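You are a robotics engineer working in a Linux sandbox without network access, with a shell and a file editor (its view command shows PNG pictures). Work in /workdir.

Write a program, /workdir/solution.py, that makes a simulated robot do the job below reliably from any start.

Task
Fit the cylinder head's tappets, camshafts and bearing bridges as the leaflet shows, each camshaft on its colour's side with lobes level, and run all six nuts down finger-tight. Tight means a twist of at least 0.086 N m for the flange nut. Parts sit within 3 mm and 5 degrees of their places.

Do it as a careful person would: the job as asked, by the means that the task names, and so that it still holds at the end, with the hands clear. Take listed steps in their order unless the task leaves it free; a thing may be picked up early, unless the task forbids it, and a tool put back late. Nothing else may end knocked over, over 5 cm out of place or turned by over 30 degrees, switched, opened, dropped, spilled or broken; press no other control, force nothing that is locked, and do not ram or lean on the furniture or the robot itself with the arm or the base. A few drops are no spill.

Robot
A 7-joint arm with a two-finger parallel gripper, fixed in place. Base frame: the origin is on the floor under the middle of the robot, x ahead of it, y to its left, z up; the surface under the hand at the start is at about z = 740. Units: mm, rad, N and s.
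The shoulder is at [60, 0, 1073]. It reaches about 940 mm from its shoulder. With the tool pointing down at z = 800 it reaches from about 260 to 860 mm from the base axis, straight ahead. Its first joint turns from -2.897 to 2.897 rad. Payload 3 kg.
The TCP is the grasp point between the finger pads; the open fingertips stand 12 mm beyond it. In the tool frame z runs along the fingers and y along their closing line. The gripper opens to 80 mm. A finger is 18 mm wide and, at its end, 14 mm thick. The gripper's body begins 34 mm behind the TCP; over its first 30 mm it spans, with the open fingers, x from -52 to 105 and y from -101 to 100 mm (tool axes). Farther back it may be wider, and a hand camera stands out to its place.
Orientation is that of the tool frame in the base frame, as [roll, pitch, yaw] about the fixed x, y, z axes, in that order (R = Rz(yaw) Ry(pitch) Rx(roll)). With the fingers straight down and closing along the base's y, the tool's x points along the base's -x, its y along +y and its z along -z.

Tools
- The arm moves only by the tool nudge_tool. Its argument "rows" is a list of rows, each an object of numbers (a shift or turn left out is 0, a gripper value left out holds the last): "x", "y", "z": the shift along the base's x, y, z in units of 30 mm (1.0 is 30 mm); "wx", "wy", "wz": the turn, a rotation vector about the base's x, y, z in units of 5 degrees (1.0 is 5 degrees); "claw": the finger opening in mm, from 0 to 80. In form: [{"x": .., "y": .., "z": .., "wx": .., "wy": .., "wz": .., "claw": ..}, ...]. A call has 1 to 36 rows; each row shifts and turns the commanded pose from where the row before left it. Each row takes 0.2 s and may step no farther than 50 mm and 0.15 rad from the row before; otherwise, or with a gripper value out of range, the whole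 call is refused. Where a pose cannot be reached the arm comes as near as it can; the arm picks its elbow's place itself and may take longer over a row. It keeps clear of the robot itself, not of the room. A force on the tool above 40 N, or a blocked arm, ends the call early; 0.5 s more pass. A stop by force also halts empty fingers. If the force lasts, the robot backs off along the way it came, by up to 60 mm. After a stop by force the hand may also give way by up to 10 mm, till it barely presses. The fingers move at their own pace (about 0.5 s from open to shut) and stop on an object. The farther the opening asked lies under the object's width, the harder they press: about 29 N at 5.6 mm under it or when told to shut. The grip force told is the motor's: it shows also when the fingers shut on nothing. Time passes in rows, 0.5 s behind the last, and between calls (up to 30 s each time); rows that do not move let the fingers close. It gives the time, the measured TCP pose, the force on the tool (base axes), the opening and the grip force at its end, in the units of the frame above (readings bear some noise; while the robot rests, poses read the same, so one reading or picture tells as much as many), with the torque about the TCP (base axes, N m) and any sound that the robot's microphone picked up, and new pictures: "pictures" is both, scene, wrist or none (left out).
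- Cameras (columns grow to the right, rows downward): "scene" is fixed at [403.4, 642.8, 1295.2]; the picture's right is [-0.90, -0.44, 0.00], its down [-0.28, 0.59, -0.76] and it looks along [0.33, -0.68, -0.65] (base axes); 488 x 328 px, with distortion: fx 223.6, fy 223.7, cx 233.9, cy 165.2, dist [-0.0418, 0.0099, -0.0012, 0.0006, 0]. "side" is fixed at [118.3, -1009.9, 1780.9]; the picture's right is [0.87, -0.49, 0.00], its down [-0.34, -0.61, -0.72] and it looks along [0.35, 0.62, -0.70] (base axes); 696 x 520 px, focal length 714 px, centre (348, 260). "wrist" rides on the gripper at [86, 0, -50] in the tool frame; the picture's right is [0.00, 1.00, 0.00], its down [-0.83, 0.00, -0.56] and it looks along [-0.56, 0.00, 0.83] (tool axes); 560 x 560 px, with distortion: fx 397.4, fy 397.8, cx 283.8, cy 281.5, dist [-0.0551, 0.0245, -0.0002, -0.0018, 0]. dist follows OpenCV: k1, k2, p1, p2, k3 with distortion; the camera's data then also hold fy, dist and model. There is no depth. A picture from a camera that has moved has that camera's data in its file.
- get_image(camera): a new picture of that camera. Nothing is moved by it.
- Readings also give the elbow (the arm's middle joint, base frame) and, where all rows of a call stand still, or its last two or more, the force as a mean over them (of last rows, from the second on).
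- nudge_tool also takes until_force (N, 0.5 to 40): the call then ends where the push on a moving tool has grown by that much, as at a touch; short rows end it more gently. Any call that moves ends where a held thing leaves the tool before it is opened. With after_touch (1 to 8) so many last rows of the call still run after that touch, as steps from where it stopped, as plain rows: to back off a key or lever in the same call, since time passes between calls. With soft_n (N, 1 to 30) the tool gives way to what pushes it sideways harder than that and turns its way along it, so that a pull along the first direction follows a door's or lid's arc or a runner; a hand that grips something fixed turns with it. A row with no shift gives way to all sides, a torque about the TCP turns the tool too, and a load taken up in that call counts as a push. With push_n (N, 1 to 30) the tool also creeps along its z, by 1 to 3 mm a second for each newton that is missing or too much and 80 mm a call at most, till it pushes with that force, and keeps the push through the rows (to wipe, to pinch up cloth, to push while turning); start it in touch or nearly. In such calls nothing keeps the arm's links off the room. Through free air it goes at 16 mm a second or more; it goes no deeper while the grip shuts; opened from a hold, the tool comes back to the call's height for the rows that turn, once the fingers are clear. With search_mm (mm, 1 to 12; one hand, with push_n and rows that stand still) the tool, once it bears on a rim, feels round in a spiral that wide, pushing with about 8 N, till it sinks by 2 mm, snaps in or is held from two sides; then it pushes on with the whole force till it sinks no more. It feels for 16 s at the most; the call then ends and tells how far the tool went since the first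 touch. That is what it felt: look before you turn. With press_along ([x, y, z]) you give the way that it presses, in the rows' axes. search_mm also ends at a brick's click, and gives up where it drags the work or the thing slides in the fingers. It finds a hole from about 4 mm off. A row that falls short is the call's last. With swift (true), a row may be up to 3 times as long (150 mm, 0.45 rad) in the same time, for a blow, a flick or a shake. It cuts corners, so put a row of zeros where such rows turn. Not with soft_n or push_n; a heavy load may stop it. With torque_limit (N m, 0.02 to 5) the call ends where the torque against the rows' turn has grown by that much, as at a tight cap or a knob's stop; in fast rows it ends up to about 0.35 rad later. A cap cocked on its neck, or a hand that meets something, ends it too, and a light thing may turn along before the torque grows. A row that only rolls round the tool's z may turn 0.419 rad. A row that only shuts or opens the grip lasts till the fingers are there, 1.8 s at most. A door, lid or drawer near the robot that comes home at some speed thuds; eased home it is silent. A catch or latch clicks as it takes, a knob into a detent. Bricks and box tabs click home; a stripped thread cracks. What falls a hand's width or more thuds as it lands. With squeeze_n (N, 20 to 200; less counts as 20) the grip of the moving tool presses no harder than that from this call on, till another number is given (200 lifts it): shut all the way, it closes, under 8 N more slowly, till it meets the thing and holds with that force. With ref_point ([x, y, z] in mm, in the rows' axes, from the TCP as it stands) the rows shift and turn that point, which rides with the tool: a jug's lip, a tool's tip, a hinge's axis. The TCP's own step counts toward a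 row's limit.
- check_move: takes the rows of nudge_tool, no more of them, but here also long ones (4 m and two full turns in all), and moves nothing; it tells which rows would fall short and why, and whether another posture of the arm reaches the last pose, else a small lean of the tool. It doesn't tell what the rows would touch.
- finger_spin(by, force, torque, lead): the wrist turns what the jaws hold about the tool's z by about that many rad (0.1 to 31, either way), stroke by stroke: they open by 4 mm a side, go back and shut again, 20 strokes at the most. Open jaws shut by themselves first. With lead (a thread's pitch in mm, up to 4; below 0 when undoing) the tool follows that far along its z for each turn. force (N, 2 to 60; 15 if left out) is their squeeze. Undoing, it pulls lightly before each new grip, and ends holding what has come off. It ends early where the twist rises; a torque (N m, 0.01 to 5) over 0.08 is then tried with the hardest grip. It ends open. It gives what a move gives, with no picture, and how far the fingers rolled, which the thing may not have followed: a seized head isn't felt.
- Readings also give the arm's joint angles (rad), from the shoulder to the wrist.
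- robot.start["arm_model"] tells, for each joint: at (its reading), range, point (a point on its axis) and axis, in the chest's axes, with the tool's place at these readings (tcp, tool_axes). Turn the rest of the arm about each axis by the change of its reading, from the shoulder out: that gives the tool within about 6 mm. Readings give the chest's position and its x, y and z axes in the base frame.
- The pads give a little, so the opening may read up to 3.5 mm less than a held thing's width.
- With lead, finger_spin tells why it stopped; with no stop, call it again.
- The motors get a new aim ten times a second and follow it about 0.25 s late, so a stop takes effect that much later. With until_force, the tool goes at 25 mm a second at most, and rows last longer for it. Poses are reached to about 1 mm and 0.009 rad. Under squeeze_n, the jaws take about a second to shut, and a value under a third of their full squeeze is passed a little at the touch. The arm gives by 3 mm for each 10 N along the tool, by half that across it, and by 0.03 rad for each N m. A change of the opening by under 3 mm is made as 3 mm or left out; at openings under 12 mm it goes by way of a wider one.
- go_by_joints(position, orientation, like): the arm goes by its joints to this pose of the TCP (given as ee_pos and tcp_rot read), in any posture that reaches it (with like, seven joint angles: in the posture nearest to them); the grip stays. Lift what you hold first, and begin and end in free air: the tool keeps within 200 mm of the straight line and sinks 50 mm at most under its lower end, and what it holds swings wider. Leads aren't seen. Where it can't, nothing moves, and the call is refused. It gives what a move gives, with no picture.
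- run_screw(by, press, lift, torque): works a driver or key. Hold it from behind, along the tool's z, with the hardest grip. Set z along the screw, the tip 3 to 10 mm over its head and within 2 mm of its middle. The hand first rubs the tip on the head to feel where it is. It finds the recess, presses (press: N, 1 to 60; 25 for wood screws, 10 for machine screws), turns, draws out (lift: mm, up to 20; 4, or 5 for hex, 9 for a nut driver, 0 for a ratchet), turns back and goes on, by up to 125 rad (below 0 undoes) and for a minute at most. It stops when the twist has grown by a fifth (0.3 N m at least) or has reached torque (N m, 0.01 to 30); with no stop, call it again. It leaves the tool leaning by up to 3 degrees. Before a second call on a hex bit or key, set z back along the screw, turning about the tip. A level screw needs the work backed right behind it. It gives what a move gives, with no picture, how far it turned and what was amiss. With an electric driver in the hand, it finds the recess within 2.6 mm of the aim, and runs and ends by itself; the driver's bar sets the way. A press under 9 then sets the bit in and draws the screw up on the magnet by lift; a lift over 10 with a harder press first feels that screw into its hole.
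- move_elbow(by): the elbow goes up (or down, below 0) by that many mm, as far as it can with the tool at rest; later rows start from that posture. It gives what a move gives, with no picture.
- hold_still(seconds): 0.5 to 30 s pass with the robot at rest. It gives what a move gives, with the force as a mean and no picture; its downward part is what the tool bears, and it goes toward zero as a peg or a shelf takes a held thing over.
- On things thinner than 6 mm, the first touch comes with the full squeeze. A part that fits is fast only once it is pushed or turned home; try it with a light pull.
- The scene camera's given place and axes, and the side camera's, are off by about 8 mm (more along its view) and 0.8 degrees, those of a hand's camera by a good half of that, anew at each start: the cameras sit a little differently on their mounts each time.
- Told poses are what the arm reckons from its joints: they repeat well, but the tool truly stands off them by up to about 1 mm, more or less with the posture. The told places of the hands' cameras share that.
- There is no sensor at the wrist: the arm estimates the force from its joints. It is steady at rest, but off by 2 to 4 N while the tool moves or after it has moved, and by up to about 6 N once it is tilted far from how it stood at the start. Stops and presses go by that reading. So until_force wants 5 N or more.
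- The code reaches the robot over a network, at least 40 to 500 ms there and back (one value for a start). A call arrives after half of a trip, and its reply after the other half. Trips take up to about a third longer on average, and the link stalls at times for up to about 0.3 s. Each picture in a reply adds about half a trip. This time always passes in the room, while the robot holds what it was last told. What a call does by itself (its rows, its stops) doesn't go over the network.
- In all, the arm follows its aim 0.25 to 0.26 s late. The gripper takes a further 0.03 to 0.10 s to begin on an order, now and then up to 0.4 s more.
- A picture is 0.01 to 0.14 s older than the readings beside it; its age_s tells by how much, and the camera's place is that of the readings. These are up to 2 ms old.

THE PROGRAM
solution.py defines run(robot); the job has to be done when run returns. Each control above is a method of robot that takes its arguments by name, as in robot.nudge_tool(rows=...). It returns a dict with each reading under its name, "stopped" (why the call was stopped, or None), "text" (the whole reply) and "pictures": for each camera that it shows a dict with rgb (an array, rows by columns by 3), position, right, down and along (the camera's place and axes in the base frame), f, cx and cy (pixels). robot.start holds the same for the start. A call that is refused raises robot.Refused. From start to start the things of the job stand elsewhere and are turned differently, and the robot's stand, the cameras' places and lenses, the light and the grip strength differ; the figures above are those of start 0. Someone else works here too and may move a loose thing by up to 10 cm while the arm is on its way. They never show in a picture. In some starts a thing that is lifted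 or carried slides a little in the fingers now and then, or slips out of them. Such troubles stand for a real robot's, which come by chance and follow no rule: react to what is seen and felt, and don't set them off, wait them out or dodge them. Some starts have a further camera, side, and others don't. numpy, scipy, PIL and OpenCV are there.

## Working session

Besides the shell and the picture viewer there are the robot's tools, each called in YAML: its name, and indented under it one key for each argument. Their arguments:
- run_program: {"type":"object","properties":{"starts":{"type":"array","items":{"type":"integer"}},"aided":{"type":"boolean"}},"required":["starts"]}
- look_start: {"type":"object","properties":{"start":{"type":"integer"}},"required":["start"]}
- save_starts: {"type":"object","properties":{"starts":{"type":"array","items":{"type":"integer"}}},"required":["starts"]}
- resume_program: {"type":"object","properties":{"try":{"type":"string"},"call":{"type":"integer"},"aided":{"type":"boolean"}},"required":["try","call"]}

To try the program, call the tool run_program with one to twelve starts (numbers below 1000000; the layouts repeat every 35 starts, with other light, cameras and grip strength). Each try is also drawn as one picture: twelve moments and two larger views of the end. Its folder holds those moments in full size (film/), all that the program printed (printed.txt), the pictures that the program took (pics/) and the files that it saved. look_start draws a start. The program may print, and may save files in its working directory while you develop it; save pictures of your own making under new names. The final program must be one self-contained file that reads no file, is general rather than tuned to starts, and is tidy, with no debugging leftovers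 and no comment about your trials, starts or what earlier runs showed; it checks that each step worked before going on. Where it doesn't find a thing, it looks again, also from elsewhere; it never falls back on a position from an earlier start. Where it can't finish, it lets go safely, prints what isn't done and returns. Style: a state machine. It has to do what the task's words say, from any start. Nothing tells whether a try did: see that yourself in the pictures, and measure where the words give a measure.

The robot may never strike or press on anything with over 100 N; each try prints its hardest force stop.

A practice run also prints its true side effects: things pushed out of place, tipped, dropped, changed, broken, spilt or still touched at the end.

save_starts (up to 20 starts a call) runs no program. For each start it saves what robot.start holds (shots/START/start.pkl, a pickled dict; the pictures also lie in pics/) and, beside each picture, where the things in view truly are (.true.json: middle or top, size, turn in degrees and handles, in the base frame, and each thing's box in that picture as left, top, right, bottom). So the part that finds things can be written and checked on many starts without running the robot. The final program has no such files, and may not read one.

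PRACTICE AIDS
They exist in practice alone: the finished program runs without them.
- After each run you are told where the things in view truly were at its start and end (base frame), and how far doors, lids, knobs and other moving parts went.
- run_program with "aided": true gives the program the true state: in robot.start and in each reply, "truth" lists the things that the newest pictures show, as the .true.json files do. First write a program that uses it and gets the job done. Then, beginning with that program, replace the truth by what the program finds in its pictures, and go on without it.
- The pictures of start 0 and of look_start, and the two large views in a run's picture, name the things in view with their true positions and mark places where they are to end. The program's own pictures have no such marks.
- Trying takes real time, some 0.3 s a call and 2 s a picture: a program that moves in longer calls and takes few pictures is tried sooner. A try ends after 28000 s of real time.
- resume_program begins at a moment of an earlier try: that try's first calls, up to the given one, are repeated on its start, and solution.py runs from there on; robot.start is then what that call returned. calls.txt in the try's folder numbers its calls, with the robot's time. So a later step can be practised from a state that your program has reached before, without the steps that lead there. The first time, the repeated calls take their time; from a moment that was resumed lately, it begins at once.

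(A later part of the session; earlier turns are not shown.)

run_program:
  starts: [70,106,142,178,214,250,286,322]
  aided: true

```text
start 70: the program ran to its end; ended at 1762 s after 922 calls; force stops 0; side effects: none; picture: runs/013_start70/film.png
truly, at the start (base frame, mm): blue inlet camshaft middle [601.0, -407.0, 781.0], turned -78.0 degrees; wide bucket tappet middle [521.0, 308.0, 753.0], turned -87.0 degrees; wide bucket tappet middle [619.0, 159.0, 753.0], turned -91.0 degrees; wide bucket tappet middle [665.0, 240.0, 753.0], turned -89.0 degrees; wide bucket tappet middle [703.0, 45.0, 753.0], turned -86.0 degrees; red exhaust camshaft middle [674.0, -393.0, 781.0], turned -78.0 degrees; narrow bucket tappet middle [611.0, 221.0, 753.0], turned -95.0 degrees; narrow bucket tappet middle [653.0, 79.0, 753.0], turned -75.0 degrees; narrow bucket tappet middle [617.0, 302.0, 753.0], turned -92.0 degrees; narrow bucket tappet middle [721.0, 177.0, 753.0], turned -94.0 degrees; bearing bridge middle [492.0, 245.0, 751.0], turned -75.0 degrees; bearing bridge middle [439.0, 183.0, 751.0], turned -94.0 degrees; bearing bridge middle [492.0, 110.0, 751.0], turned -68.0 degrees; flange nut middle [378.0, -260.0, 746.0], turned -85.0 degrees; flange nut middle [520.0, -257.0, 746.0], turned -87.0 degrees; flange nut middle [460.0, -312.0, 746.0], turned -55.0 degrees
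truly, at the end (base frame, mm): blue inlet camshaft middle [615.0, -88.0, 864.0], turned -90.0 degrees; wide bucket tappet middle [615.0, -168.0, 835.0], turned 92.0 degrees; wide bucket tappet middle [615.0, -31.0, 835.0], turned -150.0 degrees; wide bucket tappet middle [615.0, -69.0, 835.0], turned -174.0 degrees; wide bucket tappet middle [615.0, -131.0, 835.0], turned -177.0 degrees; red exhaust camshaft middle [630.0, -353.0, 783.0], turned -59.0 degrees; narrow bucket tappet middle [535.0, -131.0, 835.0], turned -140.0 degrees; narrow bucket tappet middle [535.0, -168.0, 835.0], turned -84.0 degrees; narrow bucket tappet middle [535.0, -69.0, 835.0], turned -138.0 degrees; narrow bucket tappet middle [535.0, -31.0, 835.0], turned -123.0 degrees; bearing bridge middle [575.0, -99.0, 875.0], turned -90.0 degrees; bearing bridge middle [575.0, -200.0, 875.0], turned -90.0 degrees; bearing bridge middle [575.0, 1.0, 875.0], turned -90.0 degrees; flange nut middle [506.0, -100.0, 898.0], turned -101.0 degrees; flange nut middle [520.0, -257.0, 746.0], turned -87.0 degrees; flange nut middle [644.0, -100.0, 898.0], turned -41.0 degrees
Not done: the nut at [  0. -69.] mm from the middle of the head.
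Not done: the nut at [ 0. 69.] mm from the middle of the head.

start 106: the program ran to its end; ended at 2674 s after 1337 calls; force stops 1, the hardest at 40 N; side effects: none; picture: runs/013_start106/film.png
truly, at the start (base frame, mm): blue inlet camshaft middle [690.0, 190.0, 781.0], turned -35.0 degrees; wide bucket tappet middle [185.0, 680.0, 753.0], turned -25.0 degrees; wide bucket tappet middle [243.0, 468.0, 753.0], turned -37.0 degrees; wide bucket tappet middle [322.0, 543.0, 753.0], turned -77.0 degrees; wide bucket tappet middle [447.0, 583.0, 753.0], turned -47.0 degrees; red exhaust camshaft middle [733.0, 250.0, 781.0], turned -35.0 degrees; narrow bucket tappet middle [288.0, 500.0, 753.0], turned -61.0 degrees; narrow bucket tappet middle [529.0, 511.0, 753.0], turned -61.0 degrees; narrow bucket tappet middle [299.0, 634.0, 753.0], turned -23.0 degrees; narrow bucket tappet middle [371.0, 466.0, 753.0], turned -79.0 degrees; bearing bridge middle [155.0, 546.0, 751.0], turned -36.0 degrees; bearing bridge middle [178.0, 487.0, 751.0], turned -46.0 degrees; bearing bridge middle [268.0, 354.0, 751.0], turned -36.0 degrees; flange nut middle [436.0, 135.0, 746.0], turned -80.0 degrees; flange nut middle [544.0, -11.0, 746.0], turned -36.0 degrees; flange nut middle [662.0, -19.0, 746.0], turned -61.0 degrees
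truly, at the end (base frame, mm): blue inlet camshaft middle [623.0, 210.0, 768.0], turned 35.0 degrees; wide bucket tappet middle [528.0, 342.0, 835.0], turned -129.0 degrees; wide bucket tappet middle [554.0, 315.0, 835.0], turned -127.0 degrees; wide bucket tappet middle [457.0, 412.0, 835.0], turned -170.0 degrees; wide bucket tappet middle [484.0, 386.0, 835.0], turned -138.0 degrees; red exhaust camshaft middle [441.0, 316.0, 864.0], turned -45.0 degrees; narrow bucket tappet middle [330.0, 447.0, 754.0], turned -155.0 degrees; narrow bucket tappet middle [379.0, 536.0, 754.0], turned 119.0 degrees; narrow bucket tappet middle [400.0, 357.0, 835.0], turned -57.0 degrees; narrow bucket tappet middle [427.0, 329.0, 835.0], turned -111.0 degrees; bearing bridge middle [478.0, 336.0, 875.0], turned 135.0 degrees; bearing bridge middle [548.0, 266.0, 875.0], turned -45.0 degrees; bearing bridge middle [406.0, 406.0, 875.0], turned -45.0 degrees; flange nut middle [358.0, 358.0, 898.0], turned -123.0 degrees; flange nut middle [526.0, 385.0, 898.0], turned 4.0 degrees; flange nut middle [578.0, 200.0, 748.0], turned -130.0 degrees
Not done: the nut at [  0. -69.] mm from the middle of the head.
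Not done: the nut at [ 0. 69.] mm from the middle of the head.

start 142: the program ran to its end; ended at 3156 s after 1728 calls; force stops 0; side effects: none; picture: runs/013_start142/film.png
truly, at the start (base frame, mm): blue inlet camshaft middle [691.0, 172.0, 781.0], turned -21.0 degrees; wide bucket tappet middle [213.0, 623.0, 753.0], turned -62.0 degrees; wide bucket tappet middle [301.0, 531.0, 753.0], turned -69.0 degrees; wide bucket tappet middle [345.0, 677.0, 753.0], turned -28.0 degrees; wide bucket tappet middle [514.0, 561.0, 753.0], turned -57.0 degrees; red exhaust camshaft middle [718.0, 241.0, 781.0], turned -21.0 degrees; narrow bucket tappet middle [282.0, 602.0, 753.0], turned -46.0 degrees; narrow bucket tappet middle [471.0, 526.0, 753.0], turned -48.0 degrees; narrow bucket tappet middle [224.0, 699.0, 753.0], turned -26.0 degrees; narrow bucket tappet middle [447.0, 603.0, 753.0], turned -25.0 degrees; bearing bridge middle [151.0, 503.0, 751.0], turned -55.0 degrees; bearing bridge middle [193.0, 472.0, 751.0], turned -42.0 degrees; bearing bridge middle [251.0, 388.0, 751.0], turned -22.0 degrees; flange nut middle [545.0, 151.0, 746.0], turned -74.0 degrees; flange nut middle [572.0, 44.0, 746.0], turned -37.0 degrees; flange nut middle [635.0, -21.0, 746.0], turned -73.0 degrees
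truly, at the end (base frame, mm): 
Not done: the red camshaft at [  0. -40.] mm from the middle of the head.

start 178: the program ran to its end; ended at 2236 s after 1255 calls; force stops 1, the hardest at 73 N; side effects: none; picture: runs/013_start178/film.png
truly, at the start (base frame, mm): blue inlet camshaft middle [681.0, 208.0, 781.0], turned -30.0 degrees; wide bucket tappet middle [157.0, 722.0, 753.0], turned -44.0 degrees; wide bucket tappet middle [172.0, 602.0, 753.0], turned -57.0 degrees; wide bucket tappet middle [367.0, 685.0, 753.0], turned -18.0 degrees; wide bucket tappet middle [460.0, 594.0, 753.0], turned -14.0 degrees; red exhaust camshaft middle [718.0, 272.0, 781.0], turned -30.0 degrees; narrow bucket tappet middle [222.0, 665.0, 753.0], turned -55.0 degrees; narrow bucket tappet middle [332.0, 611.0, 753.0], turned -71.0 degrees; narrow bucket tappet middle [331.0, 748.0, 753.0], turned -18.0 degrees; narrow bucket tappet middle [396.0, 627.0, 753.0], turned -10.0 degrees; bearing bridge middle [82.0, 625.0, 751.0], turned -71.0 degrees; bearing bridge middle [199.0, 444.0, 751.0], turned -40.0 degrees; bearing bridge middle [179.0, 526.0, 751.0], turned -55.0 degrees; flange nut middle [471.0, 213.0, 746.0], turned -28.0 degrees; flange nut middle [414.0, 181.0, 746.0], turned -71.0 degrees; flange nut middle [470.0, 160.0, 746.0], turned -79.0 degrees
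truly, at the end (base frame, mm): blue inlet camshaft middle [427.0, 443.0, 864.0], turned -45.0 degrees; wide bucket tappet middle [386.0, 484.0, 835.0], turned 23.0 degrees; wide bucket tappet middle [484.0, 386.0, 835.0], turned -83.0 degrees; wide bucket tappet middle [413.0, 457.0, 835.0], turned -33.0 degrees; wide bucket tappet middle [457.0, 413.0, 835.0], turned -89.0 degrees; red exhaust camshaft middle [370.0, 386.0, 864.0], turned -45.0 degrees; narrow bucket tappet middle [356.0, 400.0, 835.0], turned 81.0 degrees; narrow bucket tappet middle [340.0, 553.0, 753.0], turned 18.0 degrees; narrow bucket tappet middle [331.0, 748.0, 753.0], turned -18.0 degrees; narrow bucket tappet middle [396.0, 627.0, 753.0], turned -10.0 degrees; bearing bridge middle [275.0, 594.0, 749.0], turned 161.0 degrees; bearing bridge middle [477.0, 336.0, 875.0], turned 135.0 degrees; bearing bridge middle [407.0, 406.0, 875.0], turned -45.0 degrees; flange nut middle [429.0, 287.0, 898.0], turned -116.0 degrees; flange nut middle [385.0, 526.0, 898.0], turned -56.0 degrees; flange nut middle [287.0, 429.0, 898.0], turned -176.0 degrees
Not done: the nut at [  0. -69.] mm from the middle of the head.
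Not done: the nut at [ 0. 69.] mm from the middle of the head.
Not done: the nut at [-100.   69.] mm from the middle of the head.
Not done: the nut at [100. -69.] mm from the middle of the head.

start 214: the program ran to its end; ended at 3311 s after 1785 calls; force stops 0; side effects: none; picture: runs/013_start214/film.png
truly, at the start (base frame, mm): blue inlet camshaft middle [689.0, 107.0, 781.0], turned -44.0 degrees; wide bucket tappet middle [303.0, 663.0, 753.0], turned -24.0 degrees; wide bucket tappet middle [309.0, 467.0, 753.0], turned -23.0 degrees; wide bucket tappet middle [497.0, 587.0, 753.0], turned -43.0 degrees; wide bucket tappet middle [427.0, 480.0, 753.0], turned -59.0 degrees; red exhaust camshaft middle [741.0, 160.0, 781.0], turned -44.0 degrees; narrow bucket tappet middle [204.0, 532.0, 753.0], turned -79.0 degrees; narrow bucket tappet middle [397.0, 418.0, 753.0], turned -47.0 degrees; narrow bucket tappet middle [385.0, 613.0, 753.0], turned -7.0 degrees; narrow bucket tappet middle [248.0, 501.0, 753.0], turned -22.0 degrees; bearing bridge middle [110.0, 451.0, 751.0], turned -21.0 degrees; bearing bridge middle [166.0, 389.0, 751.0], turned -35.0 degrees; bearing bridge middle [258.0, 324.0, 751.0], turned -72.0 degrees; flange nut middle [551.0, 103.0, 746.0], turned -28.0 degrees; flange nut middle [610.0, 95.0, 746.0], turned -36.0 degrees; flange nut middle [591.0, -37.0, 746.0], turned -78.0 degrees
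truly, at the end (base frame, mm): 
Not done: the blue camshaft at [ 0. 40.] mm from the middle of the head.

start 250: the program ran to its end; ended at 2012 s after 1013 calls; force stops 0; side effects: none; picture: runs/013_start250/film.png
truly, at the start (base frame, mm): blue inlet camshaft middle [706.0, 178.0, 781.0], turned -52.0 degrees; wide bucket tappet middle [160.0, 641.0, 753.0], turned -16.0 degrees; wide bucket tappet middle [478.0, 557.0, 753.0], turned -24.0 degrees; wide bucket tappet middle [414.0, 631.0, 753.0], turned -70.0 degrees; wide bucket tappet middle [396.0, 548.0, 753.0], turned -67.0 degrees; red exhaust camshaft middle [764.0, 224.0, 781.0], turned -52.0 degrees; narrow bucket tappet middle [294.0, 629.0, 753.0], turned -16.0 degrees; narrow bucket tappet middle [444.0, 497.0, 753.0], turned -49.0 degrees; narrow bucket tappet middle [216.0, 708.0, 753.0], turned -76.0 degrees; narrow bucket tappet middle [285.0, 550.0, 753.0], turned -51.0 degrees; bearing bridge middle [134.0, 541.0, 751.0], turned -41.0 degrees; bearing bridge middle [186.0, 490.0, 751.0], turned -33.0 degrees; bearing bridge middle [282.0, 424.0, 751.0], turned -70.0 degrees; flange nut middle [491.0, 170.0, 746.0], turned -65.0 degrees; flange nut middle [557.0, 168.0, 746.0], turned -11.0 degrees; flange nut middle [563.0, 92.0, 746.0], turned -8.0 degrees
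truly, at the end (base frame, mm): blue inlet camshaft middle [498.0, 372.0, 864.0], turned -45.0 degrees; wide bucket tappet middle [484.0, 386.0, 835.0], turned -57.0 degrees; wide bucket tappet middle [555.0, 315.0, 835.0], turned -82.0 degrees; wide bucket tappet middle [457.0, 413.0, 835.0], turned 65.0 degrees; wide bucket tappet middle [528.0, 342.0, 835.0], turned -97.0 degrees; red exhaust camshaft middle [441.0, 315.0, 864.0], turned -45.0 degrees; narrow bucket tappet middle [427.0, 330.0, 835.0], turned -172.0 degrees; narrow bucket tappet middle [471.0, 285.0, 835.0], turned 134.0 degrees; narrow bucket tappet middle [400.0, 356.0, 835.0], turned -123.0 degrees; narrow bucket tappet middle [498.0, 259.0, 835.0], turned 19.0 degrees; bearing bridge middle [548.0, 266.0, 875.0], turned -45.0 degrees; bearing bridge middle [477.0, 336.0, 875.0], turned 135.0 degrees; bearing bridge middle [407.0, 407.0, 875.0], turned -45.0 degrees; flange nut middle [358.0, 358.0, 898.0], turned -117.0 degrees; flange nut middle [455.0, 455.0, 898.0], turned 4.0 degrees; flange nut middle [499.0, 216.0, 898.0], turned 4.0 degrees
Not done: the nut at [  0. -69.] mm from the middle of the head.
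Not done: the nut at [ 0. 69.] mm from the middle of the head.
Not done: the nut at [100. -69.] mm from the middle of the head.
Not done: the nut at [100.  69.] mm from the middle of the head.

start 286: the program ran to its end; ended at 3128 s after 1253 calls; force stops 2, the hardest at 47 N; side effects: none; picture: runs/013_start286/film.png
truly, at the start (base frame, mm): blue inlet camshaft middle [824.0, 109.0, 781.0], turned -58.0 degrees; wide bucket tappet middle [349.0, 518.0, 753.0], turned -48.0 degrees; wide bucket tappet middle [454.0, 499.0, 753.0], turned -70.0 degrees; wide bucket tappet middle [474.0, 637.0, 753.0], turned -26.0 degrees; wide bucket tappet middle [587.0, 450.0, 753.0], turned -62.0 degrees; red exhaust camshaft middle [887.0, 147.0, 781.0], turned -58.0 degrees; narrow bucket tappet middle [533.0, 483.0, 753.0], turned -60.0 degrees; narrow bucket tappet middle [528.0, 395.0, 753.0], turned -42.0 degrees; narrow bucket tappet middle [396.0, 587.0, 753.0], turned -47.0 degrees; narrow bucket tappet middle [497.0, 437.0, 753.0], turned -23.0 degrees; bearing bridge middle [273.0, 418.0, 751.0], turned -64.0 degrees; bearing bridge middle [348.0, 395.0, 751.0], turned -50.0 degrees; bearing bridge middle [429.0, 309.0, 751.0], turned -25.0 degrees; flange nut middle [653.0, 24.0, 746.0], turned -84.0 degrees; flange nut middle [685.0, -41.0, 746.0], turned -45.0 degrees; flange nut middle [806.0, -88.0, 746.0], turned -24.0 degrees
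truly, at the end (base frame, mm): blue inlet camshaft middle [638.0, 302.0, 864.0], turned -45.0 degrees; wide bucket tappet middle [598.0, 342.0, 835.0], turned -64.0 degrees; wide bucket tappet middle [669.0, 271.0, 835.0], turned -86.0 degrees; wide bucket tappet middle [696.0, 245.0, 835.0], turned -42.0 degrees; wide bucket tappet middle [625.0, 315.0, 835.0], turned -76.0 degrees; red exhaust camshaft middle [744.0, 32.0, 761.0], turned -60.0 degrees; narrow bucket tappet middle [639.0, 188.0, 835.0], turned -90.0 degrees; narrow bucket tappet middle [541.0, 286.0, 835.0], turned -72.0 degrees; narrow bucket tappet middle [612.0, 215.0, 835.0], turned -93.0 degrees; narrow bucket tappet middle [568.0, 259.0, 835.0], turned -51.0 degrees; bearing bridge middle [619.0, 265.0, 875.0], turned -45.0 degrees; bearing bridge middle [366.0, 379.0, 749.0], turned 133.0 degrees; bearing bridge middle [548.0, 336.0, 875.0], turned -45.0 degrees; flange nut middle [499.0, 287.0, 898.0], turned -116.0 degrees; flange nut middle [682.0, 62.0, 747.0], turned -48.0 degrees; flange nut middle [806.0, -88.0, 746.0], turned -24.0 degrees
Not done: the blue camshaft at [ 0. 40.] mm from the middle of the head.
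Not done: the nut at [  0. -69.] mm from the middle of the head.
Not done: the nut at [ 0. 69.] mm from the middle of the head.
Not done: the nut at [-100.  -69.] mm from the middle of the head.

start 322: the program ran to its end; ended at 2518 s after 1189 calls; force stops 0; side effects: none; picture: runs/013_start322/film.png
truly, at the start (base frame, mm): blue inlet camshaft middle [761.0, 167.0, 781.0], turned -51.0 degrees; wide bucket tappet middle [190.0, 663.0, 753.0], turned -51.0 degrees; wide bucket tappet middle [305.0, 543.0, 753.0], turned -39.0 degrees; wide bucket tappet middle [347.0, 699.0, 753.0], turned -68.0 degrees; wide bucket tappet middle [412.0, 530.0, 753.0], turned -13.0 degrees; red exhaust camshaft middle [818.0, 214.0, 781.0], turned -51.0 degrees; narrow bucket tappet middle [289.0, 616.0, 753.0], turned -25.0 degrees; narrow bucket tappet middle [375.0, 453.0, 753.0], turned -65.0 degrees; narrow bucket tappet middle [240.0, 699.0, 753.0], turned -48.0 degrees; narrow bucket tappet middle [253.0, 580.0, 753.0], turned -49.0 degrees; bearing bridge middle [109.0, 522.0, 751.0], turned -45.0 degrees; bearing bridge middle [185.0, 485.0, 751.0], turned -49.0 degrees; bearing bridge middle [252.0, 378.0, 751.0], turned -67.0 degrees; flange nut middle [646.0, 156.0, 746.0], turned -49.0 degrees; flange nut middle [598.0, 213.0, 746.0], turned -38.0 degrees; flange nut middle [574.0, -11.0, 746.0], turned -49.0 degrees
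truly, at the end (base frame, mm): blue inlet camshaft middle [732.0, 213.0, 779.0], turned -45.0 degrees; wide bucket tappet middle [527.0, 343.0, 835.0], turned -93.0 degrees; wide bucket tappet middle [457.0, 413.0, 835.0], turned -115.0 degrees; wide bucket tappet middle [484.0, 386.0, 835.0], turned -158.0 degrees; wide bucket tappet middle [554.0, 315.0, 835.0], turned 63.0 degrees; red exhaust camshaft middle [749.0, 297.0, 782.0], turned -36.0 degrees; narrow bucket tappet middle [304.0, 804.0, 754.0], turned -86.0 degrees; narrow bucket tappet middle [427.0, 330.0, 835.0], turned -78.0 degrees; narrow bucket tappet middle [400.0, 356.0, 835.0], turned -91.0 degrees; narrow bucket tappet middle [217.0, 527.0, 754.0], turned -10.0 degrees; bearing bridge middle [548.0, 266.0, 875.0], turned -45.0 degrees; bearing bridge middle [477.0, 336.0, 875.0], turned 135.0 degrees; bearing bridge middle [368.0, 491.0, 751.0], turned 114.0 degrees; flange nut middle [455.0, 455.0, 898.0], turned -116.0 degrees; flange nut middle [499.0, 216.0, 898.0], turned -56.0 degrees; flange nut middle [526.0, 385.0, 898.0], turned -56.0 degrees
Not done: the nut at [  0. -69.] mm from the middle of the head.
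Not done: the nut at [ 0. 69.] mm from the middle of the head.
Not done: the nut at [-100.  -69.] mm from the middle of the head.
Not done: the nut at [100. -69.] mm from the middle of the head.
```

```bash
cd /workdir && cat > ev <<'E'
#!/bin/bash
# ev run from to width: only the troubles
awk -v a=${2:-0} -v b=${3:-99999} '$1>=a && $1<=b' /workdir/runs/$1/notes.txt | grep -E "LOST|MISSED|leads|examined|aside|GIVEUP|== SEARCH|== PUT_BACK|limit|squared|undo|no way" | sed 's/  */ /g; s/\[ /[/g; s/\. / /g; s/\.\]/]/g' | awk '/no way/{if(w++)next} !/no way/{w=0} {print}' | sed -E 's/(leads|examined)( [^|]*\|[^|]*)\|.*/\1\2/' | cut -c1-${4:-130}
E
chmod +x ev; ./ev 013_start70; echo; ./ev 013_start250
```

```text
23 squared [-0.08, -0.361, -0.188, 2.138, -0.068, 1.351, -0.728]
92 LOST blue tappet [-278.2 91.1 -40.8]
105 leads q0.83 s3.40 [-310 90 -87] t4 | q0.32 s1.87 [-398 -42 -63] t3 
137 examined q0.70 s2.98 [-309.2 90.7 -86.2] t0 | q0.12 s0.67 [-299.4 100.9 -87.5] t175 
174 LOST blue tappet [-337.3 -16.3 -39 ]
188 leads q0.79 s3.20 [-398 -39 -88] t5 | q0.23 s1.88 [-160 117 -64] t4 
219 examined q0.77 s3.13 [-396.5 -38 -86.1] t0 | q0.10 s0.85 [-355.6 -75.5 -87.3] t174 
254 LOST blue tappet [-325.4 3.1 -41.3]
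269 leads q0.65 s2.25 [-435 48 -85] t90 | q0.24 s1.90 [-159 120 -64] t3 
299 examined q0.60 s2.45 [-434.1 48 -83.4] t90 | q0.33 s1.16 [-420.6 52.6 -84.5] t89 
299 move blue tappet [-434.1 48 -83.4] aside c8.6 [-70.9 -28.1 -1.6] -> aside 0 [-385 105 -83.7] [30 49 0]
334 examined q0.73 s3.06 [-384.5 106.5 -86.6] t0 | q0.10 s0.69 [-398.1 111.1 -88.2] t177 
466 LOST red tappet [-178.7 77.1 7 ]
478 leads q0.81 s3.30 [-175 67 -88] t2 | q0.29 s1.76 [-206 199 -52] t173 
506 examined q0.76 s3.08 [-175.4 67.7 -87 ] t0 | q0.06 s0.56 [-189.2 78.7 -88.3] t175 
527 move bridge [-210.2 -83.1 -89 ] fit c10.2 [-157.6 -0 -0 ] -> aside 0.0 [-210 -70 -89] [60 -0 0]
578 LOST blue camshaft [251.4 45.2 74.8]
591 leads q0.65 s2.48 [299 26 -62] t16
632 squared [-0.543, -0.349, -0.021, 2.136, -0.005, 1.353, -0.78]
639 examined q0.71 s2.60 [299.6 26.6 -60.3] t16 | q0.19 s1.11 [301 29.4 -47.9] t58
699 LOST red camshaft [226.1 83.9 95.5]
713 leads q0.65 s2.47 [263 61 -58] t24
753 examined q0.74 s2.62 [262.8 61 -58.3] t22 | q0.17 s1.09 [267.5 62.5 -70.9] t31
753 == SEARCH
795 leads 
795 == SEARCH
826 leads 
826 == SEARCH
862 leads 
862 GIVEUP [('red camshaft', 0)] 1 3
889 LOST bridge [-205.7 -18.1 78 ]
901 leads q0.88 s3.28 [-236 -28 -75] t10 | q0.20 s1.83 [-219 -62 -76] t6 
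942 examined q0.89 s3.30 [-236.5 -27.6 -75 ] t10 | q0.22 s1.77 [-226.7 -38.5 -77.9] t8 
993 LOST bridge [-22.4 -3.6 79.1]
1006 leads q0.17 s1.50 [-114 189 -72] t3 | q0.15 s1.30 [100 -0 34] t0 
1047 examined q0.08 s1.16 [-101.4 135.7 -27.4] t40
1070 squared [-0.321, -0.354, -0.003, 2.14, -0.003, 1.351, -0.782]
1077 examined q0.19 s1.49 [64.9 42.1 -21.5] t37 | q0.12 s1.23 [100.6 0.1 41 ] t0
1101 examined q0.17 s1.44 [-49.8 16.4 71.2] t0 | q0.17 s1.41 [-53.3 27.5 58.9] t18 
1101 == SEARCH
1135 leads 
1178 LOST bridge [-94.2 -163.4 49.3]
1191 leads q0.89 s3.27 [-90 -189 -88] t0 | q0.16 s1.69 [-103 -68 -14] t45 
1230 examined q0.78 s3.01 [-90.8 -189 -88.9] t1
1276 LOST nut [79.5 -68 72.7]
1289 leads q0.54 s2.40 [280 -191 -82] t3 | q0.40 s2.19 [-13 -44 53] t174 
1319 examined q0.19 s0.86 [295 -194.1 -83 ] t103 | q0.17 s0.86 [281.1 -189.8 -79.6] t104 
1337 examined q0.43 s1.72 [24.1 -69.8 6.2] t107 | q0.47 s1.69 [-22.2 -51.2 15 ] t107 
1352 squared [-0.19, -0.347, -0.016, 2.131, 0.003, 1.363, -0.794]
1419 LOST nut [172.7 -40.2 22.5]
1433 leads q0.62 s2.64 [125 -74 -96] t177 | q0.69 s2.42 [39 28 16] t98 
1461 examined q0.60 s2.34 [124.3 -74 -93.1] t1 | q0.31 s1.32 [98.4 -94.6 -81.8] t98 
1506 move nut [128.6 -125.4 -94 ] aside c8.4 [39.9 -12 -0 ] -> aside 0.0 [140 -140 -94] [120 -12 0]
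1536 LOST nut [132.6 -137.4 6.7]
1550 leads q0.70 s3.02 [139 -144 -93] t1 | q0.67 s2.36 [3 -88 -18] t98 
1578 examined q0.80 s3.22 [139.3 -144 -93.4] t0 | q0.20 s0.75 [147.5 -133.6 -93.8] t100 
1631 == SEARCH
1653 leads 
1653 == SEARCH
1678 leads 
1678 == SEARCH
1704 leads q0.54 s2.23 [124 -74 -94] t1 | q0.53 s2.16 [-14 -50 52] t105 
1744 examined q0.57 s2.30 [124 -73.7 -93.4] t1 | q0.33 s1.39 [101.3 -92.9 -83.2] t102 
1744 GIVEUP [('nut', 0), ('nut', 0), ('nut', 0)] 0 3

86 LOST blue tappet [-222.5 48.1 -9.2]
100 leads q0.36 s1.69 [-234 84 -83] t91 | q0.26 s1.52 [-70 40 1] t4 
133 examined q0.33 s1.89 [-236.9 83 -83.6] t91 | q0.20 s0.79 [-235.5 69.6 -84.1] t87 
150 examined q0.22 s1.44 [-69 39.7 -5.3] t1 | q0.22 s1.44 [-31.6 40.4 -6.6] t3 
168 examined q0.33 s1.25 [-81.8 94.2 -74.2] t89 | q0.18 s1.17 [-90.2 56.1 36.5] t178 
186 examined q0.23 s1.45 [-31.2 40 -5.4] t0 | q0.25 s1.50 [-68.6 39.9 0.7] t3 
186 == SEARCH
216 leads q0.64 s2.10 [158 257 -30] t95 | q0.68 s2.34 [-238 83 -84] t91 
257 examined q0.36 s1.56 [129.1 261.9 -34.3] t179 | q0.35 s1.56 [123.8 263.5 -15.6] t178 
279 examined q0.57 s2.38 [-237.9 82.8 -83.4] t90 | q0.22 s0.89 [-223.2 87.8 -84.5] t91 
279 move blue tappet [-237.9 82.8 -83.4] aside c19.2 [-25.7 15.3 -0.1] -> aside 90 [315 -35 -84] [-135 44 -0]
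322 examined q0.57 s2.43 [313.3 -35.9 -83.4] t92 | q0.26 s0.93 [323 -46.1 -83.9] t87 
322 move blue tappet [313.3 -35.9 -83.4] aside c7.2 [88.6 -29.8 -0.5] -> aside 0 [315 -35 -83.7] [-135 49 -0]
360 examined q0.67 s2.95 [315.2 -37.3 -86.3] t0 | q0.17 s0.95 [313.8 26.4 -32.7] t178 
405 LOST blue tappet [179.6 18.3 17 ]
419 leads q0.68 s2.45 [275 -156 -84] t88 | q0.59 s2.07 [168 251 -29] t93 
451 examined q0.53 s2.43 [274.6 -155.8 -83.6] t90 | q0.10 s0.84 [260.7 -159.3 -86.5] t178 
451 move blue tappet [274.6 -155.8 -83.6] aside c6.7 [145.2 -28.3 -1.2] -> aside 0 [315 -140 -83.7] [-165 49 -0]
463 MISSED blue tappet [274.4 -156.7 -83.9]
472 squared [-0.339, -0.377, 0.335, 2.136, 0.122, 1.361, -0.892]
486 leads q0.60 s2.39 [274 -156 -84] t93 | q0.45 s1.88 [277 -165 -75] t92 
515 examined q0.54 s2.43 [274.6 -155.7 -83.8] t90 | q0.12 s0.88 [261.1 -159.3 -86.9] t179 
515 move blue tappet [274.6 -155.7 -83.8] aside c19.8 [55.4 -29.4 -0.2] -> aside 90 [315 -105 -84] [105 30 0]
553 examined q0.55 s2.52 [318 -110.3 -83.5] t90 | q0.24 s0.96 [331.7 -106.5 -83.3] t90 
553 move blue tappet [318 -110.3 -83.5] aside c7.3 [149.7 -27.8 -0.7] -> aside 0 [315 -105 -83.7] [-165 49 -0]
593 examined q0.55 s2.71 [313.1 -106.8 -86.6] t1 | q0.11 s0.60 [312.8 -93.3 -86.4] t176 
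698 LOST red tappet [-197.8 51.3 -22.7]
711 leads q0.41 s1.93 [-270 83 -87] t97 | q0.36 s1.83 [-75 41 20] t179 
742 examined q0.47 s2.15 [-272.7 81.7 -85.2] t92 | q0.35 s1.15 [-283.5 92.5 -86.3] t91 
742 move red tappet [-272.7 81.7 -85.2] aside c17.1 [88.7 1.6 -0.4] -> aside 90 [-280 105 -86] [105 -0 -0]
776 examined q0.49 s2.28 [-281.1 103.7 -85.1] t91 | q0.15 s0.71 [-278.8 90.7 -86.4] t86 
776 move red tappet [-281.1 103.7 -85.1] aside c7.5 [-121.7 -28.6 -0.6] -> aside 0 [-280 105 -84.2] [-135 49 -0]
811 examined q0.60 s2.80 [-281 104 -86.5] t1 | q0.07 s0.45 [-287.5 90 -87 ] t179
845 LOST red tappet [-182.6 24.6 20.2]
858 leads q0.58 s2.01 [-239 44 -86] t95 | q0.34 s1.82 [-76 41 19] t175 
888 examined q0.47 s2.12 [-239.7 44.4 -85.2] t91 | q0.21 s0.83 [-247.5 56.2 -85.8] t90 
888 move red tappet [-239.7 44.4 -85.2] aside c8.4 [79.6 46.5 0.1] -> aside 0 [-245 35 -84.2] [-105 -31 0]
926 examined q0.65 s2.89 [-244.3 39.1 -86.5] t1
964 LOST red tappet [-137.3 91.2 28 ]
974 squared [0.946, -0.349, -0.03, 2.135, -0.003, 1.353, -0.78]
988 leads q0.72 s3.08 [-137 91 -86] t3 | q0.38 s1.97 [-37 43 19] t178 
1018 examined q0.66 s2.90 [-137.4 90.5 -86.3] t1 | q0.24 s1.45 [-86.6 97.7 -77.3] t3 
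1060 squared [0.81, -0.358, -0.175, 2.136, -0.061, 1.361, -0.724]
1075 LOST red camshaft [204.5 96.3 67 ]
1089 leads q0.75 s2.69 [255 114 -58] t12
1130 examined q0.69 s2.55 [254.6 113.5 -57.4] t12
1190 LOST blue camshaft [269.5 52 74.2]
1204 leads q0.74 s2.61 [284 47 -59] t16
1245 examined q0.72 s2.67 [283.5 47 -57.9] t18
1309 LOST bridge [-350.1 -73 -38.2]
1323 leads q0.99 s3.60 [-387 -96 -89] t1 | q0.56 s2.47 [-207 -76 -73] t7
1356 examined q0.82 s3.27 [-387.4 -96 -88.5] t0
1499 LOST nut [226.7 -86.2 15.5]
1514 leads q0.77 s3.00 [250 -114 -98] t179 | q0.74 s2.61 [34 -91 6] t94 
1543 examined q0.50 s2.40 [250.4 -114.8 -93.5] t1 | q0.27 s1.25 [239.9 -112.2 -80.7] t97 
1657 LOST nut [214.7 -99.6 -5.4]
1670 leads q0.72 s3.01 [250 -111 -98] t178 | q0.56 s2.21 [183 27 -92] t109 
1700 examined q0.57 s2.59 [249.8 -111.7 -93.1] t0 | q0.27 s1.29 [242.3 -107.6 -80.7] t102 
1760 LOST nut [218.8 -58 10.1]
1773 leads q0.73 s3.12 [243 -101 -98] t179 | q0.43 s1.78 [187 28 -92] t102 
1803 examined q0.67 s2.93 [243.6 -101.9 -93.4] t0 | q0.27 s0.85 [255.8 -96.4 -93.2] t99 
1815 squared [0.164, -0.347, -0.007, 2.128, 0.002, 1.372, -0.785]
1868 move nut [128.6 -106.7 -94 ] aside c10.7 [114.1 -31 0 ] -> aside 0.0 [140 -140 -94] [165 -31 0]
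1872 move nut [126.2 -107.8 -93.4] aside c12.5 [124.2 -31 0 ] -> aside 0.0 [140 -140 -94] [175 -31 0]
1904 LOST nut [137.4 -140.9 -1.9]
1918 leads q0.65 s2.91 [138 -141 -94] t0 | q0.51 s2.14 [134 26 -93] t98 
1949 examined q0.67 s2.92 [137.8 -141.2 -93 ] t0 | q0.17 s0.66 [125.4 -138.1 -91.8] t100 
```

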